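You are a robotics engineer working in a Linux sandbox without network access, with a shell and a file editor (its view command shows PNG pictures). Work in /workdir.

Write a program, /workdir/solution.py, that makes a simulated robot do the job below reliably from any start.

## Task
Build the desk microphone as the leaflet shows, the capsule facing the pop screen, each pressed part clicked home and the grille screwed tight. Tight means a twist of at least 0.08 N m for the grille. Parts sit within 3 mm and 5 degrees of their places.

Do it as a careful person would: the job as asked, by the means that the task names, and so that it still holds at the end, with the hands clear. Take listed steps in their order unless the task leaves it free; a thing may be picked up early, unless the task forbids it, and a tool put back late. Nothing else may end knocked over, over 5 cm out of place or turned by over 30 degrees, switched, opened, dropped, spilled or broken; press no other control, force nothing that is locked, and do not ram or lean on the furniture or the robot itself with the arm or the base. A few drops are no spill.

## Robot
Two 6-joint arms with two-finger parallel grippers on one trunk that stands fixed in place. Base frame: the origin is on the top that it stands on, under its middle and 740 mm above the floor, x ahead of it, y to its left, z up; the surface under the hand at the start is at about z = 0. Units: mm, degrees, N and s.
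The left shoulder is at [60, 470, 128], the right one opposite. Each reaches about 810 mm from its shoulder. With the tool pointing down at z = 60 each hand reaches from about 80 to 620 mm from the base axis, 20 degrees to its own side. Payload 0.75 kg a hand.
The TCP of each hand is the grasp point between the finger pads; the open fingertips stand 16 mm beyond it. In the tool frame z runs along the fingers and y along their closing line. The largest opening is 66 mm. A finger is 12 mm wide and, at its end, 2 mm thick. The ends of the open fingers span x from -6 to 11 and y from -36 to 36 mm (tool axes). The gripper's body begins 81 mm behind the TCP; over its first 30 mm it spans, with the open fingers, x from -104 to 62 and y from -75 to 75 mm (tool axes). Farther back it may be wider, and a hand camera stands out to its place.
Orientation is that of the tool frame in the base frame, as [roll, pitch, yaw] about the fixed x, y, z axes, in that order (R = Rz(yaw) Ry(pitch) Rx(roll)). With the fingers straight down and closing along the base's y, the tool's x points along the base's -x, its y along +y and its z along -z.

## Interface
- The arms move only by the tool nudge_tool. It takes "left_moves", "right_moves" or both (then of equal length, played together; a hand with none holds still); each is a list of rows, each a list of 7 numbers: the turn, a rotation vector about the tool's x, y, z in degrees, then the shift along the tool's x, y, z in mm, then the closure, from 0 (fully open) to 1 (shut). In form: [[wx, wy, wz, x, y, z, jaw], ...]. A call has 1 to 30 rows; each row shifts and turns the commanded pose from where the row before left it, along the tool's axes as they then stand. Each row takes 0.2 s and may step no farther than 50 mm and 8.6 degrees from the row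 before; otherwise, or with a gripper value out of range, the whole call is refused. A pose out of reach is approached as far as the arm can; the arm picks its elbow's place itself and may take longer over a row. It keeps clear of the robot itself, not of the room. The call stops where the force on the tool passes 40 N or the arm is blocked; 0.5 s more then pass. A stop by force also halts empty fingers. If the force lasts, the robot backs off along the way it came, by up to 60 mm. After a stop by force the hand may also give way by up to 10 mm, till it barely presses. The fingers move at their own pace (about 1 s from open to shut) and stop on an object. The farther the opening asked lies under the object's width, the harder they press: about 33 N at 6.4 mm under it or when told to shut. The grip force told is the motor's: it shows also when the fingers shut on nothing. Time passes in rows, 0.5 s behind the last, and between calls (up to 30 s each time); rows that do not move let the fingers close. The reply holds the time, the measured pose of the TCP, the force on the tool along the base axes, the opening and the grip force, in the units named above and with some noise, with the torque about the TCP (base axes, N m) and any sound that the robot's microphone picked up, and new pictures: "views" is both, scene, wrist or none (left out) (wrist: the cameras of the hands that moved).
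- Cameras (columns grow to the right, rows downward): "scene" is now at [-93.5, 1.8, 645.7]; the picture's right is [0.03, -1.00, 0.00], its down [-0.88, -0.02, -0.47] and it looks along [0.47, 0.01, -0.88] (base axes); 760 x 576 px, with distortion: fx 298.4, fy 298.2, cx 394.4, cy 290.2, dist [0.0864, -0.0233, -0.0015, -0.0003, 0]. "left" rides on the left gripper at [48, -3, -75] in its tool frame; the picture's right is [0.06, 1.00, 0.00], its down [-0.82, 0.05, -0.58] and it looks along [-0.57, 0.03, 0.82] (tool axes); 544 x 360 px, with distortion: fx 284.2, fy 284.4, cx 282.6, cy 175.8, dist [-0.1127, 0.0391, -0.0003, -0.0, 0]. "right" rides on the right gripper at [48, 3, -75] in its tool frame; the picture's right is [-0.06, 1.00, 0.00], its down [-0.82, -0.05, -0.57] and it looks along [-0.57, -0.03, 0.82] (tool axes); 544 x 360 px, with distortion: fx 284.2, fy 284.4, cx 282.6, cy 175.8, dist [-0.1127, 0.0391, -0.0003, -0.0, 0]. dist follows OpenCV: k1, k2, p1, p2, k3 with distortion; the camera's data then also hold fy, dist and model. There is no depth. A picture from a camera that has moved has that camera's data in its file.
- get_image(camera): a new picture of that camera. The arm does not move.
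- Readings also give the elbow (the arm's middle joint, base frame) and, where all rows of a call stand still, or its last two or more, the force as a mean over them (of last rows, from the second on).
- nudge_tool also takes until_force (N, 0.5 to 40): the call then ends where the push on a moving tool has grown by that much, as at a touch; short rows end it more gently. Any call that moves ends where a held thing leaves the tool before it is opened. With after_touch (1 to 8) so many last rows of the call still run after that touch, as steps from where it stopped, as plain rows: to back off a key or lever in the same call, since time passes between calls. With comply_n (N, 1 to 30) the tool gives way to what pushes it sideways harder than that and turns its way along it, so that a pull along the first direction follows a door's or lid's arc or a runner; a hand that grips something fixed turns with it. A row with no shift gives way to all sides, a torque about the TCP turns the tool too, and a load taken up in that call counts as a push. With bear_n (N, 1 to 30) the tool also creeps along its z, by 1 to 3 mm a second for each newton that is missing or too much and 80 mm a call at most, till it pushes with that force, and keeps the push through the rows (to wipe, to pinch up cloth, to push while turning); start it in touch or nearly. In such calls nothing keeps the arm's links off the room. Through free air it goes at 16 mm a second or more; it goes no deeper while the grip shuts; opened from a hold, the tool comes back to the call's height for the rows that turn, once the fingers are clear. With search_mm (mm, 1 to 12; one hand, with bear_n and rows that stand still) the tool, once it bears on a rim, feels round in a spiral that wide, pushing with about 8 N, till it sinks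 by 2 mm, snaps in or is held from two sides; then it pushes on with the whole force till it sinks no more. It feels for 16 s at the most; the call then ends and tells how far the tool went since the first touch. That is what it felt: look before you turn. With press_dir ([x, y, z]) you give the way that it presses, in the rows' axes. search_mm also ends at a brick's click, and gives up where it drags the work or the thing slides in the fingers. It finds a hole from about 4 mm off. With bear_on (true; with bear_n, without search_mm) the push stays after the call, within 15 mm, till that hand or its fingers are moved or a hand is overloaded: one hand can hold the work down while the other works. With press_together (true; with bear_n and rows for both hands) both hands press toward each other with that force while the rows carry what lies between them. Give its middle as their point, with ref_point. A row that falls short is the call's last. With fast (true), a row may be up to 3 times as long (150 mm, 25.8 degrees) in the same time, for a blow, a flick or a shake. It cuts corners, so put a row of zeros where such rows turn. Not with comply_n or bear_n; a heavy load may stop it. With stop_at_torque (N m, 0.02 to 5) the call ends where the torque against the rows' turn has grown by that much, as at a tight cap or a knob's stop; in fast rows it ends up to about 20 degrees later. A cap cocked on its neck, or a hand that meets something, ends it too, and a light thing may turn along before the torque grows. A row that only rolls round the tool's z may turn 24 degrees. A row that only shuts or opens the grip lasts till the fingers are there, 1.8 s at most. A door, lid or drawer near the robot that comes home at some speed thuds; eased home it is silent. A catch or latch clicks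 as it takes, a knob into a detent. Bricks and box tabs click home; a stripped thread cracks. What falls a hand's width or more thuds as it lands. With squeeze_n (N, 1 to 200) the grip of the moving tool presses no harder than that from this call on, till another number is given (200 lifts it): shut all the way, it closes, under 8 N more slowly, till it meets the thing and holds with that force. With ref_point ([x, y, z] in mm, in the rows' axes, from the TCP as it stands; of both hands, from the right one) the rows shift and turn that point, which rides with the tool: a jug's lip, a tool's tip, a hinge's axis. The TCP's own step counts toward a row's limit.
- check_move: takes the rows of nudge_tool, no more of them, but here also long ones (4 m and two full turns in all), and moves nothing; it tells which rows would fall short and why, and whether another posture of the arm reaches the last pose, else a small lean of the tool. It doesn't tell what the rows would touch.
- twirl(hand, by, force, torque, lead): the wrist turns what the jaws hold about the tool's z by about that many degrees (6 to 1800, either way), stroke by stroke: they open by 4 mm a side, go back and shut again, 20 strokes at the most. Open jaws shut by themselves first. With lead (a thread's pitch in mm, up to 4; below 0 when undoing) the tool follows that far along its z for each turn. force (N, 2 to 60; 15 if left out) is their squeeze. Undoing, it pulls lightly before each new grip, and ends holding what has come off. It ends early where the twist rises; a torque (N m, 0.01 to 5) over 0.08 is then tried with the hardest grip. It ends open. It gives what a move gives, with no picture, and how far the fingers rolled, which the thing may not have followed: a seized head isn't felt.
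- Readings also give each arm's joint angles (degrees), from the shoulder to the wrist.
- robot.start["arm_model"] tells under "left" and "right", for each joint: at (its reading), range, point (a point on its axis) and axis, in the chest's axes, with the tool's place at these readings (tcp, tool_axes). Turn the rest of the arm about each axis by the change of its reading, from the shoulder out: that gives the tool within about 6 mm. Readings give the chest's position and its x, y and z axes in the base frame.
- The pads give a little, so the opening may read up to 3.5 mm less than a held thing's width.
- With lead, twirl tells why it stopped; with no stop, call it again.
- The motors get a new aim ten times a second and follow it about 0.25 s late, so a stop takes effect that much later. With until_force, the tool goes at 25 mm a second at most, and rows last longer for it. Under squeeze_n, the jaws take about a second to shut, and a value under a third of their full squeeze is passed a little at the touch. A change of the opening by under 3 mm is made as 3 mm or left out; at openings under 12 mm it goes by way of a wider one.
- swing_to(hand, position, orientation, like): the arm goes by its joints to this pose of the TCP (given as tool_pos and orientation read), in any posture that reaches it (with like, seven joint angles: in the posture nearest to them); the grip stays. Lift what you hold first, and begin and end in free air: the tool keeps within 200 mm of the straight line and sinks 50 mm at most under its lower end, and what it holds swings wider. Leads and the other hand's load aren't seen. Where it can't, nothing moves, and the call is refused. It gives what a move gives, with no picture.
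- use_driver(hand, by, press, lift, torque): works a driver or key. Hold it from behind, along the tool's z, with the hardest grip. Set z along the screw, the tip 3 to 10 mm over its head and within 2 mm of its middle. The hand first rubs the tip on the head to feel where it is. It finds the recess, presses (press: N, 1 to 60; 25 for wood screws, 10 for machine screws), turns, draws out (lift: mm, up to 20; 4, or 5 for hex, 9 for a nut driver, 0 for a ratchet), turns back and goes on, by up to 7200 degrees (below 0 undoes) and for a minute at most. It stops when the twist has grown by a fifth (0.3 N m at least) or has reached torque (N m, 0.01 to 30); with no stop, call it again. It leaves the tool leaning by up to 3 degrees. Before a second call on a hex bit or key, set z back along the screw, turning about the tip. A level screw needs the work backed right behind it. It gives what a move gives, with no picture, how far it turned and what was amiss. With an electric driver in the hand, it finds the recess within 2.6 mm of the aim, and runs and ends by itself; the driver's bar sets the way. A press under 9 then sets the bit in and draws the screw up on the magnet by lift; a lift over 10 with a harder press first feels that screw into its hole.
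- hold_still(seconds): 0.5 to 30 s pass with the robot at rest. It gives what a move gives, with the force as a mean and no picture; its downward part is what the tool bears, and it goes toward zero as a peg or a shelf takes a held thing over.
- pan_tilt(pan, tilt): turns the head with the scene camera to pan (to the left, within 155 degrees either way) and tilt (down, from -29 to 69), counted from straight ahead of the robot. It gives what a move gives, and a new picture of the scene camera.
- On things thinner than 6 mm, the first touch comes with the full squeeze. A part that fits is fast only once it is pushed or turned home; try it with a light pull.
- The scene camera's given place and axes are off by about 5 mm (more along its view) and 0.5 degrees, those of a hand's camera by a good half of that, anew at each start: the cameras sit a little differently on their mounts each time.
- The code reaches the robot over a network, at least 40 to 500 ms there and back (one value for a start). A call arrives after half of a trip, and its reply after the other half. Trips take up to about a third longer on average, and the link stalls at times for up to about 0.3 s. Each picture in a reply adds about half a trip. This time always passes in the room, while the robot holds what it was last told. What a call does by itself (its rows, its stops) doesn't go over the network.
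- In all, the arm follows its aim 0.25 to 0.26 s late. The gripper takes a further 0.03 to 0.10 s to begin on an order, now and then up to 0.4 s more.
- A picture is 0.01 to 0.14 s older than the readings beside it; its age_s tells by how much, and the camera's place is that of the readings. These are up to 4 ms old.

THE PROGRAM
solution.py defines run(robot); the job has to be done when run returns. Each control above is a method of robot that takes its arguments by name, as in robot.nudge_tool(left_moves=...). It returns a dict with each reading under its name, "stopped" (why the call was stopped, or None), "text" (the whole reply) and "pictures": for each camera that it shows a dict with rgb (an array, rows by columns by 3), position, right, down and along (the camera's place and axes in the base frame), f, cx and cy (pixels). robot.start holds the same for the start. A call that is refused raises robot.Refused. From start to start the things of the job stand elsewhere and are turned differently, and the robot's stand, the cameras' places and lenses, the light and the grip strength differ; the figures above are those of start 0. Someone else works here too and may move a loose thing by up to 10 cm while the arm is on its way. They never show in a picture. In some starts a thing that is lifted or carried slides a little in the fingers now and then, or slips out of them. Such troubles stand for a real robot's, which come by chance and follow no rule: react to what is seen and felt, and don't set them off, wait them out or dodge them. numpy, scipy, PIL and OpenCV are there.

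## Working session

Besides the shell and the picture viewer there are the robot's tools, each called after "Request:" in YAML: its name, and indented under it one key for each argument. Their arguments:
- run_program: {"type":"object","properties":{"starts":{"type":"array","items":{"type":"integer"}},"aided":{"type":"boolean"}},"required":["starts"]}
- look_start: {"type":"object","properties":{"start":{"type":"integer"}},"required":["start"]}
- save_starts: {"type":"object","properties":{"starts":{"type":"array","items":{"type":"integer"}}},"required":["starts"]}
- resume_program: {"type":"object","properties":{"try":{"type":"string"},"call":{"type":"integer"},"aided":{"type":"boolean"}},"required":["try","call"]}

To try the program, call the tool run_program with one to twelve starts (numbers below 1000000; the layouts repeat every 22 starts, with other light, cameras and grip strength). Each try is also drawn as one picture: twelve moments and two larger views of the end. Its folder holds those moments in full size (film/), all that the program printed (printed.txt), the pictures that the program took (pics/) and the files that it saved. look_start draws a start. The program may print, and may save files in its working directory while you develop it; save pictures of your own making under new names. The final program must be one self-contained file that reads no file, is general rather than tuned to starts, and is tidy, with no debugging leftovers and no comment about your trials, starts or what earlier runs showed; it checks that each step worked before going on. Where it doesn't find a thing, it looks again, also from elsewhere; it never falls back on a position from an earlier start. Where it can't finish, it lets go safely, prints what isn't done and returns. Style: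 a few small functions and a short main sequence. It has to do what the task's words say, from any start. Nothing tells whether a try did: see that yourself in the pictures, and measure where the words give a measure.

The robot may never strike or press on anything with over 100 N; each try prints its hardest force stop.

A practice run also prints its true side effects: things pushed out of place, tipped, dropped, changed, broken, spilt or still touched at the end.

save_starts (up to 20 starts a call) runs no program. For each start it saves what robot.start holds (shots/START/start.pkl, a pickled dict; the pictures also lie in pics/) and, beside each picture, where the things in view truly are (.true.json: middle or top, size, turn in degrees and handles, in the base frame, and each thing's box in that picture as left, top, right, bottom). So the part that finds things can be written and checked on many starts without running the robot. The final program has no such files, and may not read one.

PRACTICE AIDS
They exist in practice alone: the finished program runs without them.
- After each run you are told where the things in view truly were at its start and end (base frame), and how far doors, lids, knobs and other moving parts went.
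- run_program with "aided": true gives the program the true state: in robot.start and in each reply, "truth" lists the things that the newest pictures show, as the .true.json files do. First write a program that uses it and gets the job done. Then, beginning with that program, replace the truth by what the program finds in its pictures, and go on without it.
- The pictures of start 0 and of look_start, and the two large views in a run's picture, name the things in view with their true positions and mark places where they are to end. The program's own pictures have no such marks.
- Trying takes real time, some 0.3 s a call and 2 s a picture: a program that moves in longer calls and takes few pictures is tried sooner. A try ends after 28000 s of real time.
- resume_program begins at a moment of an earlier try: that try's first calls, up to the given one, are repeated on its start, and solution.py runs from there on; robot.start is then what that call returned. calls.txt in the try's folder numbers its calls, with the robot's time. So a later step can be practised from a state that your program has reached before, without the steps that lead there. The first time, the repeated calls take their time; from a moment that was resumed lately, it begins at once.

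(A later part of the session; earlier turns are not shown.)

Request:
run_program:
  starts: [1,9]
  aided: true

```text
start 1: the program ran to its end; ended at 163 s after 129 calls; force stops 0; side effects: desk damper is still touched; picture: runs/014_start1/film.png
truly, at the start (base frame, mm): microphone foot middle [212.0, 55.0, 37.0], turned 43.0 degrees; stem tube middle [298.0, 278.0, 15.0], turned 143.0 degrees; rubber damper middle [135.0, 333.0, 6.0], turned 132.0 degrees; brass band middle [194.0, 214.0, 5.0], turned 45.0 degrees; body sleeve middle [4.0, 144.0, 32.0], turned 9.0 degrees; gain knob middle [-8.0, -228.0, 9.0], turned -128.0 degrees; bottom cup middle [106.0, 224.0, 13.0], turned 67.0 degrees; circuit board middle [320.0, -236.0, 37.0], turned -114.0 degrees; capsule deck middle [340.0, -131.0, 12.0], turned -20.0 degrees; capsule middle [66.0, -120.0, 6.0], turned -60.0 degrees; grille middle [162.0, -178.0, 25.0], turned 78.0 degrees; pop screen middle [279.0, -332.0, 109.0], turned -114.0 degrees; parts rack middle [299.0, -287.0, 10.0], turned -114.0 degrees
truly, at the end (base frame, mm): microphone foot middle [212.0, 55.0, 37.0], turned 43.0 degrees; stem tube middle [237.0, 79.0, 33.0], turned 119.0 degrees; rubber damper middle [135.0, 333.0, 6.0], turned 132.0 degrees; brass band middle [194.0, 214.0, 5.0], turned 45.0 degrees; body sleeve middle [4.0, 144.0, 32.0], turned 9.0 degrees; gain knob middle [225.0, 23.0, 29.0], turned -166.0 degrees; bottom cup middle [106.0, 224.0, 13.0], turned 67.0 degrees; circuit board middle [320.0, -236.0, 37.0], turned -114.0 degrees; capsule deck middle [340.0, -131.0, 12.0], turned -20.0 degrees; capsule middle [66.0, -120.0, 6.0], turned -60.0 degrees; grille middle [162.0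, -178.0, 25.0], turned 78.0 degrees; pop screen middle [279.0, -332.0, 109.0], turned -114.0 degrees; parts rack middle [299.0, -287.0, 10.0], turned -114.0 degrees; microphone leaflet middle [506.0, 80.0, 133.0], turned -91.0 degrees
Traceback (most recent call last):
  File "solution.py", line 1038, in run
    try: main(REC)
         ~~~~^^^^^
  File "solution.py", line 1094, in main
    checkpoint(b, k); add(b, part)
                      ~~~^^^^^^^^^
  File "solution.py", line 974, in add
    pick(bench, arm, part, start, width)
    ~~~~^^^^^^^^^^^^^^^^^^^^^^^^^^^^^^^^
  File "solution.py", line 929, in pick
    raise Trouble(f'the fingers missed the {part.name}')
<run_path>.Trouble: the fingers missed the rubber damper

calls 129 time 163.3 cpu 10

start 9: the program ran to its end; ended at 122 s after 79 calls; force stops 0; side effects: none; picture: runs/014_start9/film.png
truly, at the start (base frame, mm): microphone foot middle [148.0, -9.0, 37.0], turned -104.0 degrees; stem tube middle [174.0, 266.0, 15.0], turned 155.0 degrees; rubber damper middle [17.0, 184.0, 6.0], turned -120.0 degrees; brass band middle [279.0, 126.0, 5.0], turned 126.0 degrees; body sleeve middle [307.0, -19.0, 32.0], turned -59.0 degrees; gain knob middle [-13.0, -124.0, 9.0], turned -104.0 degrees; bottom cup middle [193.0, 137.0, 13.0], turned -79.0 degrees; circuit board middle [213.0, -267.0, 37.0], turned -105.0 degrees; capsule deck middle [80.0, -283.0, 12.0], turned 160.0 degrees; capsule middle [338.0, -231.0, 6.0], turned 16.0 degrees; grille middle [220.0, -173.0, 25.0], turned 80.0 degrees; pop screen middle [185.0, -368.0, 109.0], turned -105.0 degrees; microphone leaflet middle [473.0, 43.0, 133.0], turned -91.0 degrees; parts rack middle [199.0, -320.0, 10.0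], turned -105.0 degrees
truly, at the end (base frame, mm): microphone foot middle [148.0, -9.0, 37.0], turned -104.0 degrees; stem tube middle [175.0, 203.0, 15.0], turned 154.0 degrees; rubber damper middle [17.0, 184.0, 6.0], turned -120.0 degrees; brass band middle [279.0, 126.0, 5.0], turned 126.0 degrees; body sleeve middle [307.0, -19.0, 32.0], turned -59.0 degrees; gain knob middle [120.0, 10.0, 29.0], turned -149.0 degrees; bottom cup middle [193.0, 137.0, 13.0], turned -79.0 degrees; circuit board middle [213.0, -267.0, 37.0], turned -105.0 degrees; capsule deck middle [80.0, -283.0, 12.0], turned 160.0 degrees; capsule middle [338.0, -231.0, 6.0], turned 16.0 degrees; grille middle [220.0, -173.0, 25.0], turned 80.0 degrees; pop screen middle [185.0, -368.0, 109.0], turned -105.0 degrees; parts rack middle [199.0, -320.0, 10.0], turned -105.0 degrees; microphone leaflet middle [473.0, 43.0, 133.0], turned -91.0 degrees
Traceback (most recent call last):
  File "solution.py", line 1038, in run
    try: main(REC)
         ~~~~^^^^^
  File "solution.py", line 1094, in main
    checkpoint(b, k); add(b, part)
                      ~~~^^^^^^^^^
  File "solution.py", line 974, in add
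    pick(bench, arm, part, start, width)
    ~~~~^^^^^^^^^^^^^^^^^^^^^^^^^^^^^^^^
  File "solution.py", line 919, in pick
    raise Trouble(f'the {part.name} is not where it was')
<run_path>.Trouble: the stem tube is not where it was

calls 79 time 121.5 cpu 8
```

```bash
cd /workdir; ls; ls src dev runs; wc -l src/*; cat src/10_geometry.py src/20_shapes.py src/30_pictures.py
```

```text
__pycache__
dev
pics
runs
shots
solution.py
src
start0
tmp
dev:
__pycache__
build.sh
dims.py
draw.py
fits.py
harness.py
kin.py
layouts.pkl
lib0.py
load.py
mock.py
t1.py
t2.py
t3.py
util.py
vis.py

runs:
002_start1
004_start2
005_start2
006_start2
007_start11
007_start13
007_start2
008_start2
009_start2
010_start5
010_start6
010_start8
011_start5
011_start6
011_start8
012_start5
013_start1
013_start9
014_start1
014_start9

src:
10_geometry.py
20_shapes.py
30_pictures.py
40_parts.py
50_belief.py
60_arm.py
70_bench.py
80_plans.py
85_steps.py
   78 src/10_geometry.py
  122 src/20_shapes.py
  159 src/30_pictures.py
   91 src/40_parts.py
   52 src/50_belief.py
  195 src/60_arm.py
  127 src/70_bench.py
   53 src/80_plans.py
  104 src/85_steps.py
  981 total
"""Builds the desk microphone from its leaflet.

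Things are found by fitting their outlines to the pictures. Every fit also calibrates the arms,
whose readings are some degrees off. Lengths are in mm, angles in degrees, poses are 4 x 4 matrices.
"""
import itertools
import re

import cv2
import numpy as np
from scipy.optimize import linear_sum_assignment
from scipy.spatial.transform import Rotation


class Trouble(Exception):
    """A step did not work; the text tells how."""


# ---------------------------------------------------------------- poses

X, Y, Z = np.eye(3)


def unit(v):
    v = np.asarray(v, float)
    return v / np.maximum(np.linalg.norm(v, axis=-1, keepdims=True), 1e-9)


def pose(place=(0, 0, 0), axes=np.eye(3)):
    T = np.eye(4)
    T[:3, :3], T[:3, 3] = axes, place
    return T


def shift(x=0, y=0, z=0):
    return pose((x, y, z))


def turn(axis, degrees):
    """The turn about X, Y or Z; an array of angles gives an array of poses."""
    i, j = (np.argmax(axis) + np.array([1, 2])) % 3
    a = np.radians(degrees)
    T = np.zeros(np.shape(a) + (4, 4)) + np.eye(4)
    T[..., i, i], T[..., i, j], T[..., j, i], T[..., j, j] = np.cos(a), -np.sin(a), np.sin(a), np.cos(a)
    return T


def twist(v):
    """The pose given by a rotation vector and a shift."""
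    return pose(v[3:], Rotation.from_rotvec(v[:3], degrees=True).as_matrix())


def untwist(T):
    return np.r_[Rotation.from_matrix(T[:3, :3]).as_rotvec(degrees=True), T[:3, 3]]


def inv(T):
    return np.linalg.inv(T)


def between(A, B):
    """The twist that leads from A to B, in the axes of A."""
    return untwist(inv(A) @ B)


def apply(T, points):
    return np.asarray(points) @ np.swapaxes(T[..., :3, :3], -1, -2) + T[..., None, :3, 3]


def heading(v):
    return np.degrees(np.arctan2(v[1], v[0]))


def lean(T):
    """How far the z axis of a pose is from upright."""
    return np.degrees(np.arccos(np.clip(T[..., 2, 2], -1, 1)))


# ---------------------------------------------------------------- shapes

class Solid:
    """A cylinder (size: diameter) or a box (size: two sides) that reaches from z0 to z1 in its frame.

    bevel rounds its edges, bore opens a round hole in its top, and with z0 = z1 it is a mere mark on a
    surface. weight, crease and base tell how well its outline, its inner edges and its lower edge show.
    """

    def __init__(self, size, z0, z1, frame=np.eye(4), bevel=0.4, bore=0, weight=1.0, crease=1.0, base=1.0):
        self.round = np.isscalar(size)
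        self.half = np.r_[np.broadcast_to(size, 2), z1 - z0] / 2
        self.frame = frame @ shift(z=(z0 + z1) / 2)
        self.mark = z0 == z1
        self.bevel = 0 if self.mark else bevel
        self.bore, self.weight, self.crease, self.base = bore, weight, crease, base
        self.edges = self.rims() if self.round else self.box_edges()

    def moved(self, T):
        twin = object.__new__(Solid)
        twin.__dict__ = dict(self.__dict__, frame=T @ self.frame)
        return twin

    @staticmethod
    def spots(half):
        """Evenly spread places along an edge."""
        n = int(np.clip(round(half / 1.2), 3, 30))
        return half * np.linspace(-1, 1, 2 * n + 1)[1::2, None]

    @staticmethod
    def pack(edges):
        """Rows of points, tangents and the normals of the two faces that meet there."""
        return np.concatenate([np.stack(np.broadcast_arrays(*edge)) for edge in edges], 1)

    def rims(self):
        r, _, h = self.half - self.bevel
        out = turn(Z, np.linspace(0, 360, 12 + 2 * int(r), endpoint=False))[:, :3, 0]
        along = np.cross(Z, out)
        edges = [(r * out + up * h * Z, along, up * Z, out) for up in ((1,) if self.mark else (1, -1))]
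        if self.bore:
            edges.append((self.bore / 2 * out + h * Z, along, Z, unit(Z - out)))
        return self.pack(edges)

    def box_edges(self):
        h, E = self.half - self.bevel, np.eye(3)
        return self.pack([(self.spots(h[i]) * E[i] + a * h[j] * E[j] + b * h[k] * E[k], E[i], b * E[k], a * E[j])
                          for i, j, k in ((0, 1, 2), (1, 0, 2), (2, 0, 1)) for a in (1, -1) for b in (1, -1)
                          if not self.mark or (k == 2 and b == 1)])

    def limbs(self, eye):
        """The two lines where the side of a cylinder turns away from the eye."""
        r, _, h = self.half - self.bevel
        wide = np.degrees(np.arccos(self.half[0] / max(np.hypot(*eye[:2]), self.half[0])))
        return self.pack([(r * out + self.spots(0.9 * h) * Z, Z, out, out)
                          for out in turn(Z, heading(eye) + np.array([wide, -wide]))[:, :3, 0]])

    def outline(self, eye):
        """Points on the edges as the eye sees them, with their tangents and weights."""
        eye = (eye - self.frame[:3, 3]) @ self.frame[:3, :3]
        p, t, a, b = np.hstack([self.edges, self.limbs(eye)]) if self.round and not self.mark else self.edges
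        sight = unit(eye - p)
        fa, fb = (a * sight).sum(1), (b * sight).sum(1)
        limb, crease = (a == b).all(1), (fa > 0) & (fb > 0)
        bulge = np.where((crease | limb)[:, None], a + b, a * abs(fb)[:, None] + b * abs(fa)[:, None])
        w = np.where(crease, self.crease * np.clip(4 * np.minimum(fa, fb), 0, 1), (fa > 0) | (fb > 0))
        w = np.where(limb, np.clip(4 * np.hypot(sight[:, 0], sight[:, 1]) - 0.4, 0, 1), w)
        w = (fa > 0.15) if self.mark else w * np.where(a[:, 2] < 0, self.base, 1)
        return apply(self.frame, p + self.bevel * unit(bulge)), t @ self.frame[:3, :3].T, self.weight * w

    def hides(self, points, eye, grow=-0.4):
        """Which of the points lie behind this solid."""
        if self.mark:
            return np.zeros(len(points), bool)
        o, d = (eye - self.frame[:3, 3]) @ self.frame[:3, :3], (points - eye) @ self.frame[:3, :3] + 1e-9
        h = self.half + grow
        ends = np.sort([(-h - o) / d, (h - o) / d], 0)
        near, far = ends[0].max(1), ends[1].min(1)
        if self.round:
            a, b = (d[:, :2] ** 2).sum(1), d[:, :2] @ o[:2]
            root = np.sqrt(np.maximum(b * b - a * (o[:2] @ o[:2] - h[0] ** 2), 0))
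            near, far = np.maximum(near, (-b - root) / a), np.minimum(far, (-b + root) / a)
        entry, end = (np.linalg.norm(o[:2] + d[:, :2] * k, axis=1) for k in (near[:, None], 1))
        return (near < far) & (near < 1) & (far > 0) & (np.maximum(entry, end) >= self.bore / 2 - grow * (self.bore > 0))

    def distance(self, points):
        """Signed distance of points from this solid."""
        p = abs((points - self.frame[:3, 3]) @ self.frame[:3, :3])
        if self.round:
            p = np.stack([np.hypot(p[..., 0], p[..., 1]), p[..., 2]], -1)
        p = p - self.half[-p.shape[-1]:]
        return np.linalg.norm(np.maximum(p, 0), axis=-1) + np.minimum(p.max(-1), 0)


class Wire:
    """Straight edges that always show, each given by its ends."""

    def __init__(self, lines):
        self.points = np.concatenate([np.linspace(a, b, 18)[1:-1] for a, b in lines])
        self.tangents = np.repeat([unit(b - a) for a, b in lines], 16, 0)

    def outline(self, eye):
        return self.points, self.tangents, np.ones(len(self.points))

    def hides(self, points, eye):
        return np.zeros(len(points), bool)


def moved(shape, T):
    return [solid.moved(T) for solid in shape]


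def outline(shape, eye):
    """The edges of a list of solids; what they hide of each other has no weight."""
    lines = [solid.outline(eye) for solid in shape]
    owner = np.repeat(np.arange(len(shape)), [len(line[0]) for line in lines])
    p, t, w = (np.concatenate(column) for column in zip(*lines))
    p, t, w, owner = p[w > 0], t[w > 0], w[w > 0], owner[w > 0]
    for k, solid in enumerate(shape):
        w = w * ((owner == k) | ~solid.hides(p, eye))
    return p, t, w


# ---------------------------------------------------------------- pictures

FINGER = np.array([[17.4, 19.7, -25], [9.2, 2.1, 16], [9.2, 0, 16], [-0.5, 0, 16], [-22.7, 6.1, -45]])


def finger_corners(opening):
    return [(FINGER + Y * opening / 2) * [1, side, 1] for side in (1, -1)]


class Picture:
    """One camera picture, with the means to fit shapes to its edges. Poses here are in the camera's frame."""

    def __init__(self, data):
        self.rgb = data['rgb']
        axes = Rotation.from_matrix(np.column_stack([data['right'], data['down'], data['along']])).as_matrix()
        self.camera = pose(data['position'], axes)
        self.lens = np.array([[data['f'], 0, data['cx']], [0, data['fy'], data['cy']], [0, 0, 1]])
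        self.distortion = np.asarray(data['dist'], float)
        self.tone = np.sqrt(cv2.GaussianBlur(self.rgb.astype(np.float32), (0, 0), 0.7) + 4)
        self.light = cv2.GaussianBlur((self.rgb.astype(np.float32) / 255) ** 2.2, (0, 0), 0.7)
        self.free = np.ones(self.rgb.shape[:2], np.uint8)
        self.maps = None

    def project(self, points):
        k1, k2, p1, p2, k3 = self.distortion
        x, y = np.clip(points[..., :2] / np.maximum(points[..., 2:], 1), -1.6, 1.6).T
        r = x * x + y * y
        g = 1 + r * (k1 + r * (k2 + r * k3))
        bent = np.array([x * g + 2 * p1 * x * y + p2 * (r + 2 * x * x), y * g + p1 * (r + 2 * y * y) + 2 * p2 * x * y])
        return bent.T * np.diag(self.lens)[:2] + self.lens[:2, 2]

    def rays(self, pixels):
        xy = cv2.undistortPoints(np.asarray(pixels, float).reshape(-1, 1, 2), self.lens, self.distortion)[:, 0]
        return np.c_[xy, np.ones(len(xy))]

    def shows(self, pixels):
        u, v = np.round(pixels).astype(int).T
        height, width = self.free.shape
        return (u.clip(3, width - 4) == u) & (v.clip(3, height - 4) == v) & (self.free[v % height, u % width] > 0)

    def mask_fingers(self, hand, opening):
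        for corners, aside in zip(finger_corners(opening), (2000, -2000)):
            uv = self.project(apply(hand, corners))
            out = uv[1] + 1.6 * (uv[0] - uv[1])
            shade = np.int32([[out, *uv[1:4], uv[3] + 1.6 * (uv[4] - uv[3]), [aside, 900], [aside, out[1]]]])
            cv2.fillPoly(self.free, shade, 0)
            cv2.polylines(self.free, shade, True, 0, 7)

    def trace(self, shape, T, cover=()):
        """The edge points that should show, with their pixels, normals and weights."""
        eye = inv(T)[:3, 3]
        p, t, w = outline(shape, eye)
        seen = apply(T, p)
        for solid in cover:
            w = w * ~solid.hides(seen, np.zeros(3), 1.0)
        uv = self.project(seen)
        normal = unit(self.project(apply(T, p + 0.1 * t)) - uv)[:, ::-1] * [1, -1]
        keep = (w > 0.02) & self.shows(uv) & (seen[:, 2] > 20)
        return p[keep], uv[keep], normal[keep], w[keep]

    def nearest_edges(self, uv, normal, spread):
        """For each pixel, how far along its normal the likeliest edge lies and how clear it is.

        Edges are chosen by tone, so that dark ones count, and placed by light, so that blur does not move them.
        """
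        reach = np.ceil(2.5 * spread) + 2.5
        steps = np.arange(-reach, reach + 0.01, 0.5)
        across = np.array([-1.2, 0, 1.2])[:, None] * (normal[:, ::-1] * [1, -1])[:, None, None]
        at = (uv[:, None, None] + steps[:, None, None] * normal[:, None, None] + across).reshape(len(uv), -1, 2)
        slopes = []
        for image in (self.tone, self.light):
            line = cv2.remap(image, at.astype(np.float32), None, cv2.INTER_LINEAR, borderMode=cv2.BORDER_REPLICATE)
            line = line.reshape(len(uv), -1, 3, 3).mean(2)
            change = line[:, 2:] - line[:, :-2]
            slope = np.sqrt(change.mean(2) ** 2 + 3 * change.var(2))
            slopes.append((slope[:, :-2], slope[:, 1:-1], slope[:, 2:]))
        rows, steps = np.arange(len(uv)), steps[2:-2]
        a, b, c = slopes[0]
        merit = ((b >= a) & (b > c)) * np.sqrt(np.maximum(b - 0.04, 0)) * np.exp(-0.5 * (steps / spread) ** 2)
        chosen = merit.argmax(1)
        clear = (merit.max(1) > 0) * (1 - 0.04 / (b[rows, chosen] ** 2 + 0.04))
        a, b, c = slopes[1]
        nearness = ((b >= a) & (b > c)) * np.maximum(1.6 - abs(steps - steps[chosen, None]), 0)
        peak = rows, nearness.argmax(1)
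        exact = steps[peak[1]] + (a - c)[peak] / 4 / np.minimum((a - 2 * b + c)[peak], -1e-9)
        return np.where(nearness.max(1) > 0, exact, steps[chosen]), clear

    def edge_maps(self):
        """How much each pixel looks like an edge, for twelve directions."""
        if self.maps is None:
            tone = cv2.GaussianBlur(self.tone, (0, 0), 0.8)
            gx, gy = (cv2.Sobel(tone, cv2.CV_32F, k, 1 - k, scale=1 / 8) for k in (1, 0))
            xx, xy, yy = (gx * gx).mean(2), (gx * gy).mean(2), (gy * gy).mean(2)
            slopes = np.sqrt([abs(xx * c * c + 2 * xy * c * s + yy * s * s)
                              for c, s in np.float32(turn(Z, np.arange(0, 180, 15))[:, :2, 0])])
            maps = np.tanh(np.maximum(slopes - np.roll(slopes, 6, 0), 0) / 0.2)
            self.maps = np.where(self.free > 0, maps, np.float32(0.15))
        return self.maps

    def votes(self, shape, T, reach, cover=()):
        """How well the outline matches when shifted by up to reach pixels, and its middle pixel."""
        _, uv, normal, w = self.trace(shape, T, cover)
        size = 2 * reach + 1
        total = np.zeros((size, size), np.float32)
        if len(uv) < 10:
            return total, self.lens[:2, 2]
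        maps, (height, width) = self.edge_maps(), self.free.shape
        for (u, v), k, weight in zip(np.round(uv).astype(int) - reach, np.round(heading(normal.T) / 15) % 12, w):
            patch = maps[int(k), max(v, 0):v + size, max(u, 0):u + size]
            total[max(-v, 0):height - v, max(-u, 0):width - u] += np.float32(weight) * (patch - np.float32(0.15))
        return total / w.sum(), uv.mean(0)

    def slide(self, shape, T, reach, cover=()):
        """The best shift of the whole outline across the picture: its score and the pose."""
        votes, middle = self.votes(shape, T, reach, cover)
        step = np.array(np.unravel_index(votes.argmax(), votes.shape))[::-1] - reach
        a, b = unit(self.rays([middle, middle + step]))
        return votes.max(), twist(np.r_[np.degrees(np.cross(a, b)), 0, 0, 0]) @ T

    def motion(self, T, points):
        """How the pixels of the points move with each of the six twists of T."""
        nudged = [points + 0.01 * np.radians(np.cross(axis, points)) for axis in np.eye(3)]
        nudged += [points + 0.01 * axis for axis in np.eye(3)]
        return np.stack([self.project(apply(T, p)) - self.project(apply(T, points)) for p in nudged], -1) / 0.01

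    def refine(self, shape, T, prior, covariance, spreads=(4, 3, 2, 1.5, 1.2, 1.2), cover=()):
        """Draws the outline onto the edges: the share that found one, the pose and its covariance."""
        known = inv(covariance)
        for spread in spreads:
            p, uv, normal, weight = self.trace(shape, T, cover)
            if len(p) < 10:
                return 0, prior, covariance
            offset, clear = self.nearest_edges(uv, normal, spread)
            J, strayed, step = np.einsum('ni,nij->nj', normal, self.motion(T, p)), between(prior, T), np.zeros(6)
            for _ in range(5):
                w = weight * clear / (1 + ((offset - J @ step) / (0.6 * spread)) ** 2) ** 2
                H = J.T * w @ J / 4 + known
                step = np.linalg.solve(H, J.T * w @ offset / 4 - known @ strayed)
            T = T @ twist(step)
        return w.sum() / weight.sum(), T, inv(H)

    def fit(self, shape, prior, covariance, cover=(), tries=40):
        """Searches all the poses that the covariance allows; gives what refine gives."""
        points = self.trace(shape, prior, cover)[0]
        if len(points) < 10:
            return 0, prior, covariance
        motion = self.motion(prior, points)
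        blur = np.sqrt(np.einsum('nij,jk,nik->ni', motion, covariance, motion).max())
        starts = [prior]
        if blur > 1.5:
            draws = np.random.default_rng(0).multivariate_normal(np.zeros(6), covariance, min(tries, int(3 * blur)))
            middle = motion.mean(0)
            draws -= draws @ middle.T @ inv(middle @ covariance @ middle.T) @ middle @ covariance
            slid = [self.slide(shape, prior @ twist(v), int(min(3 * blur + 2, 110)), cover) for v in (0 * draws[0], *draws)]
            starts += [T for _, T in sorted(slid, key=lambda s: -s[0])[:4]]
        fits = [self.refine(shape, T, prior, covariance, cover=cover) for T in starts]
        return max(fits, key=lambda f: f[0] - 0.002 * between(prior, f[1]) @ inv(covariance) @ between(prior, f[1]))
```

```bash
cd /workdir; cat src/40_parts.py src/50_belief.py src/60_arm.py
```

```text
# ---------------------------------------------------------------- the things of the job

PAD = np.array([3.0, 0, 9])  # the middle of the finger pads in the tool frame
ANY_TURN = np.arange(0, 360, 15)
HALF_TURN = np.array([0, 180])
ON_SIDE = turn(Y, 90)


def pinches(lowest, width, azimuths=(0,), tilts=(0, 15, -15, 30, -30), extra=0):
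    """Grasps across a part's axis whose fingertips stay above lowest: (tool pose, width, cost)."""
    return [(shift(z=lowest + 7 * np.cos(np.radians(t)) + 6.5 * abs(np.sin(np.radians(t))))
             @ turn(Z, a) @ turn(Y, 180 + t) @ shift(*-PAD), width, extra + (t / 20) ** 2)
            for a in azimuths for t in tilts]


class Thing:
    """Something on the bench. Its frame has z up, as it stands in the finished microphone.

    rest is its pose as it lies at its spot, seat its pose on the foot, turns the turns about z that leave it
    the same, depth how far it slides onto its seat, above how much higher than that it has to start,
    and push the force that sends it home.
    """

    def __init__(self, name, shape, rest=np.eye(4), turns=ANY_TURN, seat=None, grasps=(), depth=0, above=0, push=0):
        self.name, self.shape, self.rest, self.turns = name, shape, rest, turns
        self.seat, self.grasps, self.depth, self.above, self.push = seat, grasps, depth, above, push
        self.spot = None

    def pose(self):
        x, y, yaw = self.spot.value
        return shift(x, y) @ turn(Z, yaw) @ self.rest

    def middle(self):
        return np.mean([solid.frame[:3, 3] for solid in self.shape], 0)


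POST, SHAFT, SOCKET = shift(35, 0), shift(-12, -32), shift(-60, 0)


def make_foot():
    return Thing('foot', [
        Solid((180.3, 110.3), 2.2, 19.5, bevel=5, crease=0), Solid(12, 19.5, 59.7, POST, weight=0.5, base=0),
        Solid((8.1, 8.1), 59.7, 73.7, POST, base=0), Solid(10.9, 19.5, 20.6, SHAFT, weight=0.5),
        Solid(5.9, 20.6, 29, SHAFT, weight=0.5, base=0), Solid((18.1, 18.1), 19.5, 33.6, SOCKET, weight=0.7, base=0.3),
        Solid((9.2, 9.2), 33.6, 33.6, SOCKET)], turns=np.array([0]))


def make_parts():
    """The parts in the order of the leaflet."""
    sides = range(0, 180, 15)
    disc = shift(z=28.8) @ ON_SIDE
    return [
        Thing('gain knob', [Solid(22.5, 0, 17.4, crease=0), Solid(18.3, 17.4, 17.4)],
              seat=SHAFT @ shift(z=21), grasps=pinches(3, 23), depth=8, push=25),
        Thing('stem tube', [Solid(22, 0, 29.6, bore=13.1)],
              seat=POST @ shift(z=19.5), grasps=pinches(10, 22), depth=54, push=8),
        Thing('rubber damper', [Solid(38, 0, 12.2, bore=13.1)],
              seat=POST @ shift(z=49), grasps=pinches(1.5, 38), depth=24.7, push=15),
        Thing('bottom cup', [Solid(49.9, 0, 7.8), Solid(43, 7.8, 24.5, base=0.3), Solid(39.9, 26, 26),
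                             Solid((2.3, 27), 24.7, 24.7, weight=1.5)], turns=HALF_TURN,
              seat=POST @ shift(z=61), grasps=pinches(10, 43, sides), depth=12.7, push=25),
        Thing('circuit board', [Solid((1.6, 26), 0, 63, bevel=0.2, crease=0.3), Solid((11.7, 17.7), 36, 54, crease=0.5)],
              shift(z=6.3), HALF_TURN, seat=POST @ shift(z=77), grasps=pinches(39, 12, (90,)), depth=10, push=25),
        Thing('brass band', [Solid(53.1, 0, 10.3, bore=44)],
              seat=POST @ shift(z=69), grasps=pinches(1.5, 53), depth=18, above=54, push=8),
        Thing('body sleeve', [Solid(49.9, 0, 63.5, bore=43.9)],
              seat=POST @ shift(z=79), grasps=pinches(38, 50), depth=8, above=54, push=25),
        Thing('capsule deck', [Solid(43, 0, 6.5, weight=0.3), Solid(50.3, 6.5, 16), Solid(41.7, 16, 23.3, base=0.3),
                               Solid((4.8, 13), 23, 23, weight=1.5)], turns=HALF_TURN,
              seat=POST @ shift(z=135.5), grasps=pinches(8, 50, sides), depth=6.5, push=25),
        Thing('capsule', [Solid(31.8, -6.1, 6.1, disc, crease=0.5), Solid((11.9, 17.9), 7.1, 13.8, crease=0.5),
                          Solid((4.2, 12), 0, 7.1, crease=0.5), Solid(24.6, 6.1, 6.1, disc, weight=0.5),
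                          Solid(24.6, 6.1, 6.1, disc @ turn(Y, 180), weight=0.5)],
              shift(-22.4, 0, 6.1) @ ON_SIDE, HALF_TURN, seat=POST @ shift(z=152), depth=7, push=25,
              grasps=[(shift(z=28.8) @ turn(Y, 180 + t) @ shift(-4, 0, -12), 32, cost)
                      for t, cost in ((60, 0), (-60, 1), (-45, 1.5))]),
        Thing('grille', [Solid(50, -14, 0, turn(X, 180), bore=42), Solid(49, 1, 65, bevel=14.5, crease=0, base=0)],
              shift(-32.5, 0, 25) @ ON_SIDE, seat=POST @ shift(z=151.5), depth=7, above=40),
        Thing('pop screen', [Solid((8, 8), 0, 14), Solid((13.8, 13.8), 14, 43.6, crease=0.4), Solid(6.9, 43.6, 114, base=0),
                             Solid(92.5, -4.5, 4.5, shift(z=159.4) @ ON_SIDE, bevel=4.5, crease=0)], shift(z=6), HALF_TURN,
              seat=SOCKET @ shift(z=19.6), depth=14, push=25)]


def make_rack():
    return Thing('rack', [Solid((150, 60), 0, 20)], turns=HALF_TURN)


def make_leaflet():
    return Thing('leaflet', [Solid((420, 8), 0, 297, shift(0, -96) @ turn(X, -27))], turns=np.array([0]))


# ---------------------------------------------------------------- what is known, and how well

class Belief:
    """One Kalman filter over the errors of the arms and the spots of the things."""

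    NOISE = np.diag(np.array([0.15, 0.15, 0.1, 0.25, 0.25, 0.3]) ** 2)

    def __init__(self):
        self.mean, self.covariance = np.zeros(0), np.zeros((0, 0))

    def unknown(self, value, sigma):
        index = len(self.mean) + np.arange(len(sigma))
        self.mean = np.r_[self.mean, value]
        self.covariance = np.pad(self.covariance, (0, len(sigma)))
        self.covariance[index, index] = np.square(sigma)
        return Unknown(self, index)

    def predict(self, model, unknowns):
        """The pose that model() gives, how it depends on the unknowns, and its covariance."""
        T, J = model(), np.zeros((6, len(self.mean)))
        for k in np.concatenate([u.index for u in unknowns]):
            self.mean[k] += 0.01
            J[:, k] = between(T, model()) / 0.01
            self.mean[k] -= 0.01
        return T, J, J @ self.covariance @ J.T + self.NOISE

    def learn(self, model, unknowns, seen, covariance):
        """Takes in that the predicted pose, sharpened by a picture, has become seen."""
        before = self.mean.copy()
        for _ in range(3):
            T, J, S = self.predict(model, unknowns)
            gain = self.covariance @ J.T @ inv(S)
            self.mean = before + gain @ (between(T, seen) + J @ (self.mean - before))
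        self.covariance = self.covariance - gain @ (S - covariance) @ gain.T


class Unknown:
    def __init__(self, belief, index):
        self.belief, self.index = belief, index

    @property
    def value(self):
        return self.belief.mean[self.index]

    @property
    def sigma(self):
        return np.sqrt(self.belief.covariance[self.index, self.index])

    def loosen(self, sigma):
        self.belief.covariance[self.index, self.index] += np.square(sigma)


# ---------------------------------------------------------------- an arm

UPPER_ARM, FOREARM, HAND = np.array([59.6, 0, 300]), 300, 199.8
LOWEST, HIGHEST = np.array([-165, -98, 22, -168, 12, -168]), np.array([165, 66, 172, 168, 121, 168])
PARKED = np.array([0, -14, 90, 0, 104, 0.0])
PLAY = np.array([0.16, 0.9, 0.35, 0.08, 0.25, 0.2])  # how far friction keeps a moving joint behind its command
STIFFNESS = np.array([300, 300, 300, 60, 120, 60])  # N m per radian
WIDEST = 66
MOUNTS = {'left': [-28.07, -26.48, 83.6, 48, -3, -75], 'right': [-26.9, -28.55, 90.16, 48, 3, -75]}
FINGER_BALLS = np.array([[1.5, 1, 15, 1], [7.5, 1, 15, 1], [4, 2.5, 9, 4], [3, 4.5, 0, 7], [2, 9, -18, 11],
                         [0, 14, -42, 17], [0, 17, -66, 20]])
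HAND_BALLS = np.array([[0, -55, -100, 24], [0, -20, -102, 26], [0, 20, -102, 26], [0, 55, -100, 24],
                       [46, -9, -90, 17], [46, 9, -90, 17], [-48, 0, -112, 24], [-78, 0, -116, 26],
                       [-102, 0, -120, 26], [0, 0, -135, 36], [0, 0, -170, 33], [0, 0, -200, 33]])


class Arm:
    """Moves one arm by its joints. Poses are true ones: the readings corrected by the calibration."""

    def __init__(self, robot, side, belief):
        self.robot, self.side, self.sign = robot, side, {'left': -1, 'right': 1}[side]
        self.shoulder = np.array([60, -470 * self.sign, 128.0])
        self.offsets = belief.unknown(np.zeros(6), [2, 2, 2.5, 4, 4, 4])
        self.flange = belief.unknown([0, 0, 0, -1, 0, -1], [0.3, 0.3, 0.3, 0.7, 0.5, 0.7])
        self.mount = twist(np.array(MOUNTS[side]))
        self.jaw, self.slack, self.load, self.held, self.clicked = 0.0, np.zeros(6), None, None, False
        self.read(robot.start)

    # kinematics

    def links(self, joints):
        """The frames of the forearm and of the tool."""
        q1, q2, q3, q4, q5, q6 = np.moveaxis(joints * [self.sign, 1, 1, self.sign, 1, self.sign], -1, 0)
        forearm = pose(self.shoulder) @ turn(Z, q1) @ turn(Y, q2) @ pose(UPPER_ARM) @ turn(Y, q3)
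        return forearm, forearm @ shift(z=FOREARM) @ turn(Z, q4) @ turn(Y, q5) @ turn(Z, q6) @ shift(z=HAND)

    def angles(self, T):
        """The inverse of links, with the elbow up and the wrist bent down."""
        x, y, z = np.moveaxis(T[..., :3, 3] - HAND * T[..., :3, 2] - self.shoulder, -1, 0)
        upper, far, crank = np.linalg.norm(UPPER_ARM), np.sqrt(x * x + y * y + z * z), heading(UPPER_ARM[::-2])
        elbow = np.arccos(np.clip((far ** 2 - upper ** 2 - FOREARM ** 2) / (2 * upper * FOREARM), -1, 1))
        q1, q3 = heading((x, y)), np.degrees(elbow) + crank
        q2 = heading((z, np.hypot(x, y))) - heading((upper + FOREARM * np.cos(elbow), FOREARM * np.sin(elbow))) - crank
        M = np.moveaxis(turn(Y, -q2 - q3) @ turn(Z, -q1) @ T, (-2, -1), (0, 1))
        q4, q5, q6 = heading(M[:, 2]), np.degrees(np.arccos(M[2, 2].clip(-1, 1))), heading((-M[2, 0], M[2, 1]))
        return np.stack([self.sign * q1, q2, q3, self.sign * q4, q5, self.sign * q6], -1)

    def tool(self, joints=None):
        return self.links((self.joints if joints is None else joints) + self.offsets.value)[1] @ twist(self.flange.value)

    def camera(self):
        return self.tool() @ self.mount

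    def solve(self, T):
        return self.angles(T @ inv(twist(self.flange.value))) - self.offsets.value

    def strain(self, joints):
        """A cost that grows toward the joints' limits and is infinite beyond them."""
        room = np.minimum(joints - LOWEST, HIGHEST - joints)
        room[..., 2] = np.minimum(room[..., 2], room[..., 2] + self.offsets.value[2])
        cost = (np.maximum(1 - room / 20, 0) ** 2).sum(-1) * 3 + (joints[..., 3] / 70) ** 2 + (joints[..., 5] / 200) ** 2
        wrist = apply(self.links(joints)[0], [FOREARM * Z])[..., 0, :] - self.shoulder
        ahead = (wrist * turn(Z, self.sign * joints[..., 0])[..., :3, 0]).sum(-1)
        return np.where((room.min(-1) > 0) & (ahead > 70), cost, np.inf)

    def balls(self, joints, opening, load=np.zeros((0, 3))):
        """Centres and radii of balls that fill the arm and cover the points of its load."""
        fingers = FINGER_BALLS + [0, opening / 2, 0, 0]
        hand = np.vstack([fingers, fingers * [1, -1, 1, 1], HAND_BALLS, np.c_[load, np.zeros(len(load))]])
        forearm = apply(self.links(joints + self.offsets.value)[0], np.outer(np.arange(0, FOREARM, 43), Z))
        return np.concatenate([apply(self.tool(joints), hand[:, :3]), forearm], -2), np.r_[hand[:, 3], [35] * 7]

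    def lever(self, point):
        """How a point that rides with the tool moves with each joint, in mm per degree."""
        here = apply(self.tool(), [point])
        return (apply(self.tool(self.joints + 0.01 * np.eye(6)), [point]) - here)[:, 0].T / 0.01

    # readings and moves

    def read(self, reply):
        axes = Rotation.from_euler('xyz', reply[self.side + '_orientation'], degrees=True).as_matrix()
        self.joints = self.angles(pose(reply[self.side + '_tool_pos'], axes))
        self.force = np.array(reply[self.side + '_contact_force'])
        self.opening, self.reply = reply[self.side + '_opening'], reply
        return reply

    def picture(self):
        self.command([self.joints + self.slack], views='wrist')
        picture = Picture(self.reply['pictures'][self.side])
        picture.mask_fingers(inv(self.mount), self.opening)
        return picture

    def find_mount(self):
        """Places the camera by the edges of the fingers in its picture."""
        picture = Picture(self.robot.start['pictures'][self.side])
        edges = [Wire([(c[k], c[k + 1]) for c in finger_corners(self.opening) for k in (0, 2, 3)])]
        prior, covariance = inv(self.mount), np.diag(np.array([0.3, 0.3, 0.3, 4, 4, 4]) ** 2)
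        fits = [picture.refine(edges, prior @ shift(*v), prior, covariance, (8, 5, 3, 2, 1.5))
                for v in itertools.product((-4, 0, 4), (-3, 0, 3), (-4, 0, 4))]
        self.mount = inv(max(fits, key=lambda f: f[0])[1])

    def rows(self, commands):
        poses = self.links(np.array(commands))[1]
        return [[*between(a, b).tolist(), self.jaw] for a, b in zip(poses, poses[1:])]

    def barred(self, path):
        """The places on a path, from 0 to 1, where the robot says that it would fall short."""
        picks = np.linspace(len(path) - 1, 0, min(len(path), 30)).round().astype(int)[::-1]
        text = self.robot.check_move(**{self.side + '_moves': self.rows([self.joints + self.slack, *path[picks]])})['text']
        short = re.search(r'fall short: row ([\d, ]+)', text)
        return [int(row) / len(picks) for row in short[1].split(',')] if short else []

    def command(self, commands, **options):
        """Plays joint commands; tells whether they ran to their end."""
        last = self.joints + self.slack
        for k in range(0, len(commands), 30):
            batch = [last, *commands[k:k + 30]]
            self.read(self.robot.nudge_tool(**{self.side + '_moves': self.rows(batch)}, **options))
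            last = batch[-1]
            if self.reply['stopped'] or 'out of reach' in self.reply['text']:
                self.slack = np.zeros(6)
                return False
            self.slack = last - self.joints
        return True

    def follow(self, path, **options):
        """Goes through free air along a path of joint angles, leading each joint by its play."""
        steps = np.diff([self.joints, *path], axis=0)
        leads, lead = [], self.slack.clip(-PLAY, PLAY)
        for step in steps:
            lead = np.where(abs(step) > 0.03, PLAY * np.sign(step), lead)
            leads.append(lead)
        before = self.joints
        done = self.command([self.joints + leads[0], *(np.array(path) + leads)], **options)
        if not done:
            raise Trouble(f'the {self.side} arm was stopped: {self.reply["stopped"] or "out of reach"}')
        ran = (abs(self.joints - before) > 0.3) & (abs(steps[-1]) > 0.1)
        self.slack = np.where(ran, lead, self.slack.clip(-PLAY, PLAY))

    def pace(self, a, b, step=36):
        """The joint angles on the way from a to b, a row apart."""
        tools = self.links(np.linspace(a, b, 9))[1]
        longest = 8 * np.max([abs(np.linalg.norm(between(A, B).reshape(2, 3), axis=1)) for A, B in zip(tools, tools[1:])], 0)
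        return np.linspace(a, b, int(max(longest[0] / 6.5, longest[1] / step)) + 2)[1:]

    def line(self, target, step=12, **options):
        """Moves the tool in a straight line."""
        start = self.tool()
        way = between(start, target)
        count = int(max(np.linalg.norm(way[:3]) / 4, np.linalg.norm(way[3:]) / step)) + 1
        path = self.solve(np.array([start @ twist(way * (k + 1) / count) for k in range(count)]))
        if np.isinf(self.strain(path[-1].clip(LOWEST + 1, HIGHEST - 1))) or abs(path - path.clip(LOWEST, HIGHEST)).max() > 5:
            raise Trouble(f'the {self.side} arm does not reach far enough')
        self.follow(path, **options)

    def settle(self, target, point=PAD, tolerance=0.5, tries=6):
        """Corrects until a point that rides with the tool is where the target pose has it."""
        for _ in range(tries):
            miss = apply(target, [point])[0] - apply(self.tool(), [point])[0]
            if np.linalg.norm(miss * [1, 1, 0.4]) < tolerance and np.linalg.norm(between(self.tool(), target)[:3]) < 0.8:
                return
            self.follow([self.solve(target)])

    def press(self, target, point, force, lowest=-4):
        """Slides straight down toward the target pose and pushes, by up to force, where it meets resistance.

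        Gives the height above the target at which it ends.
        """
        def height():
            return (apply(self.tool(), [point]) - apply(target, [point]))[0, 2]

        push, step, self.clicked = 0, 2, False
        while push <= force and height() > lowest:
            before = height()
            aim = self.solve(shift(z=before - step) @ target)
            way = self.solve(shift(z=before - 2 * step) @ target) - self.joints
            lead = np.where(abs(way) > 0.03, PLAY * np.sign(way), self.slack.clip(-PLAY, PLAY))
            spring = np.degrees(np.degrees(self.lever(point)[2]) / 1000 * -push / STIFFNESS)
            if not self.command([aim + lead + spring]):
                break
            self.clicked |= 'click' in self.reply['text']
            moved = before - height()
            push = push + 6 if moved < 0.35 * step else max(push - 2.5 * max(moved - step, 0), 0)
            step = np.clip(min(moved * 1.5, height() / 2), 2, 7)
        return height()

    def relax(self):
        """Takes all spring out of the joints."""
        self.command([self.joints])

    def grip(self, opening, **options):
        self.jaw = float(np.clip(1 - opening / WIDEST, 0, 1))
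        self.read(self.robot.nudge_tool(**{self.side + '_moves': [[0] * 6 + [self.jaw]]}, **options))
```

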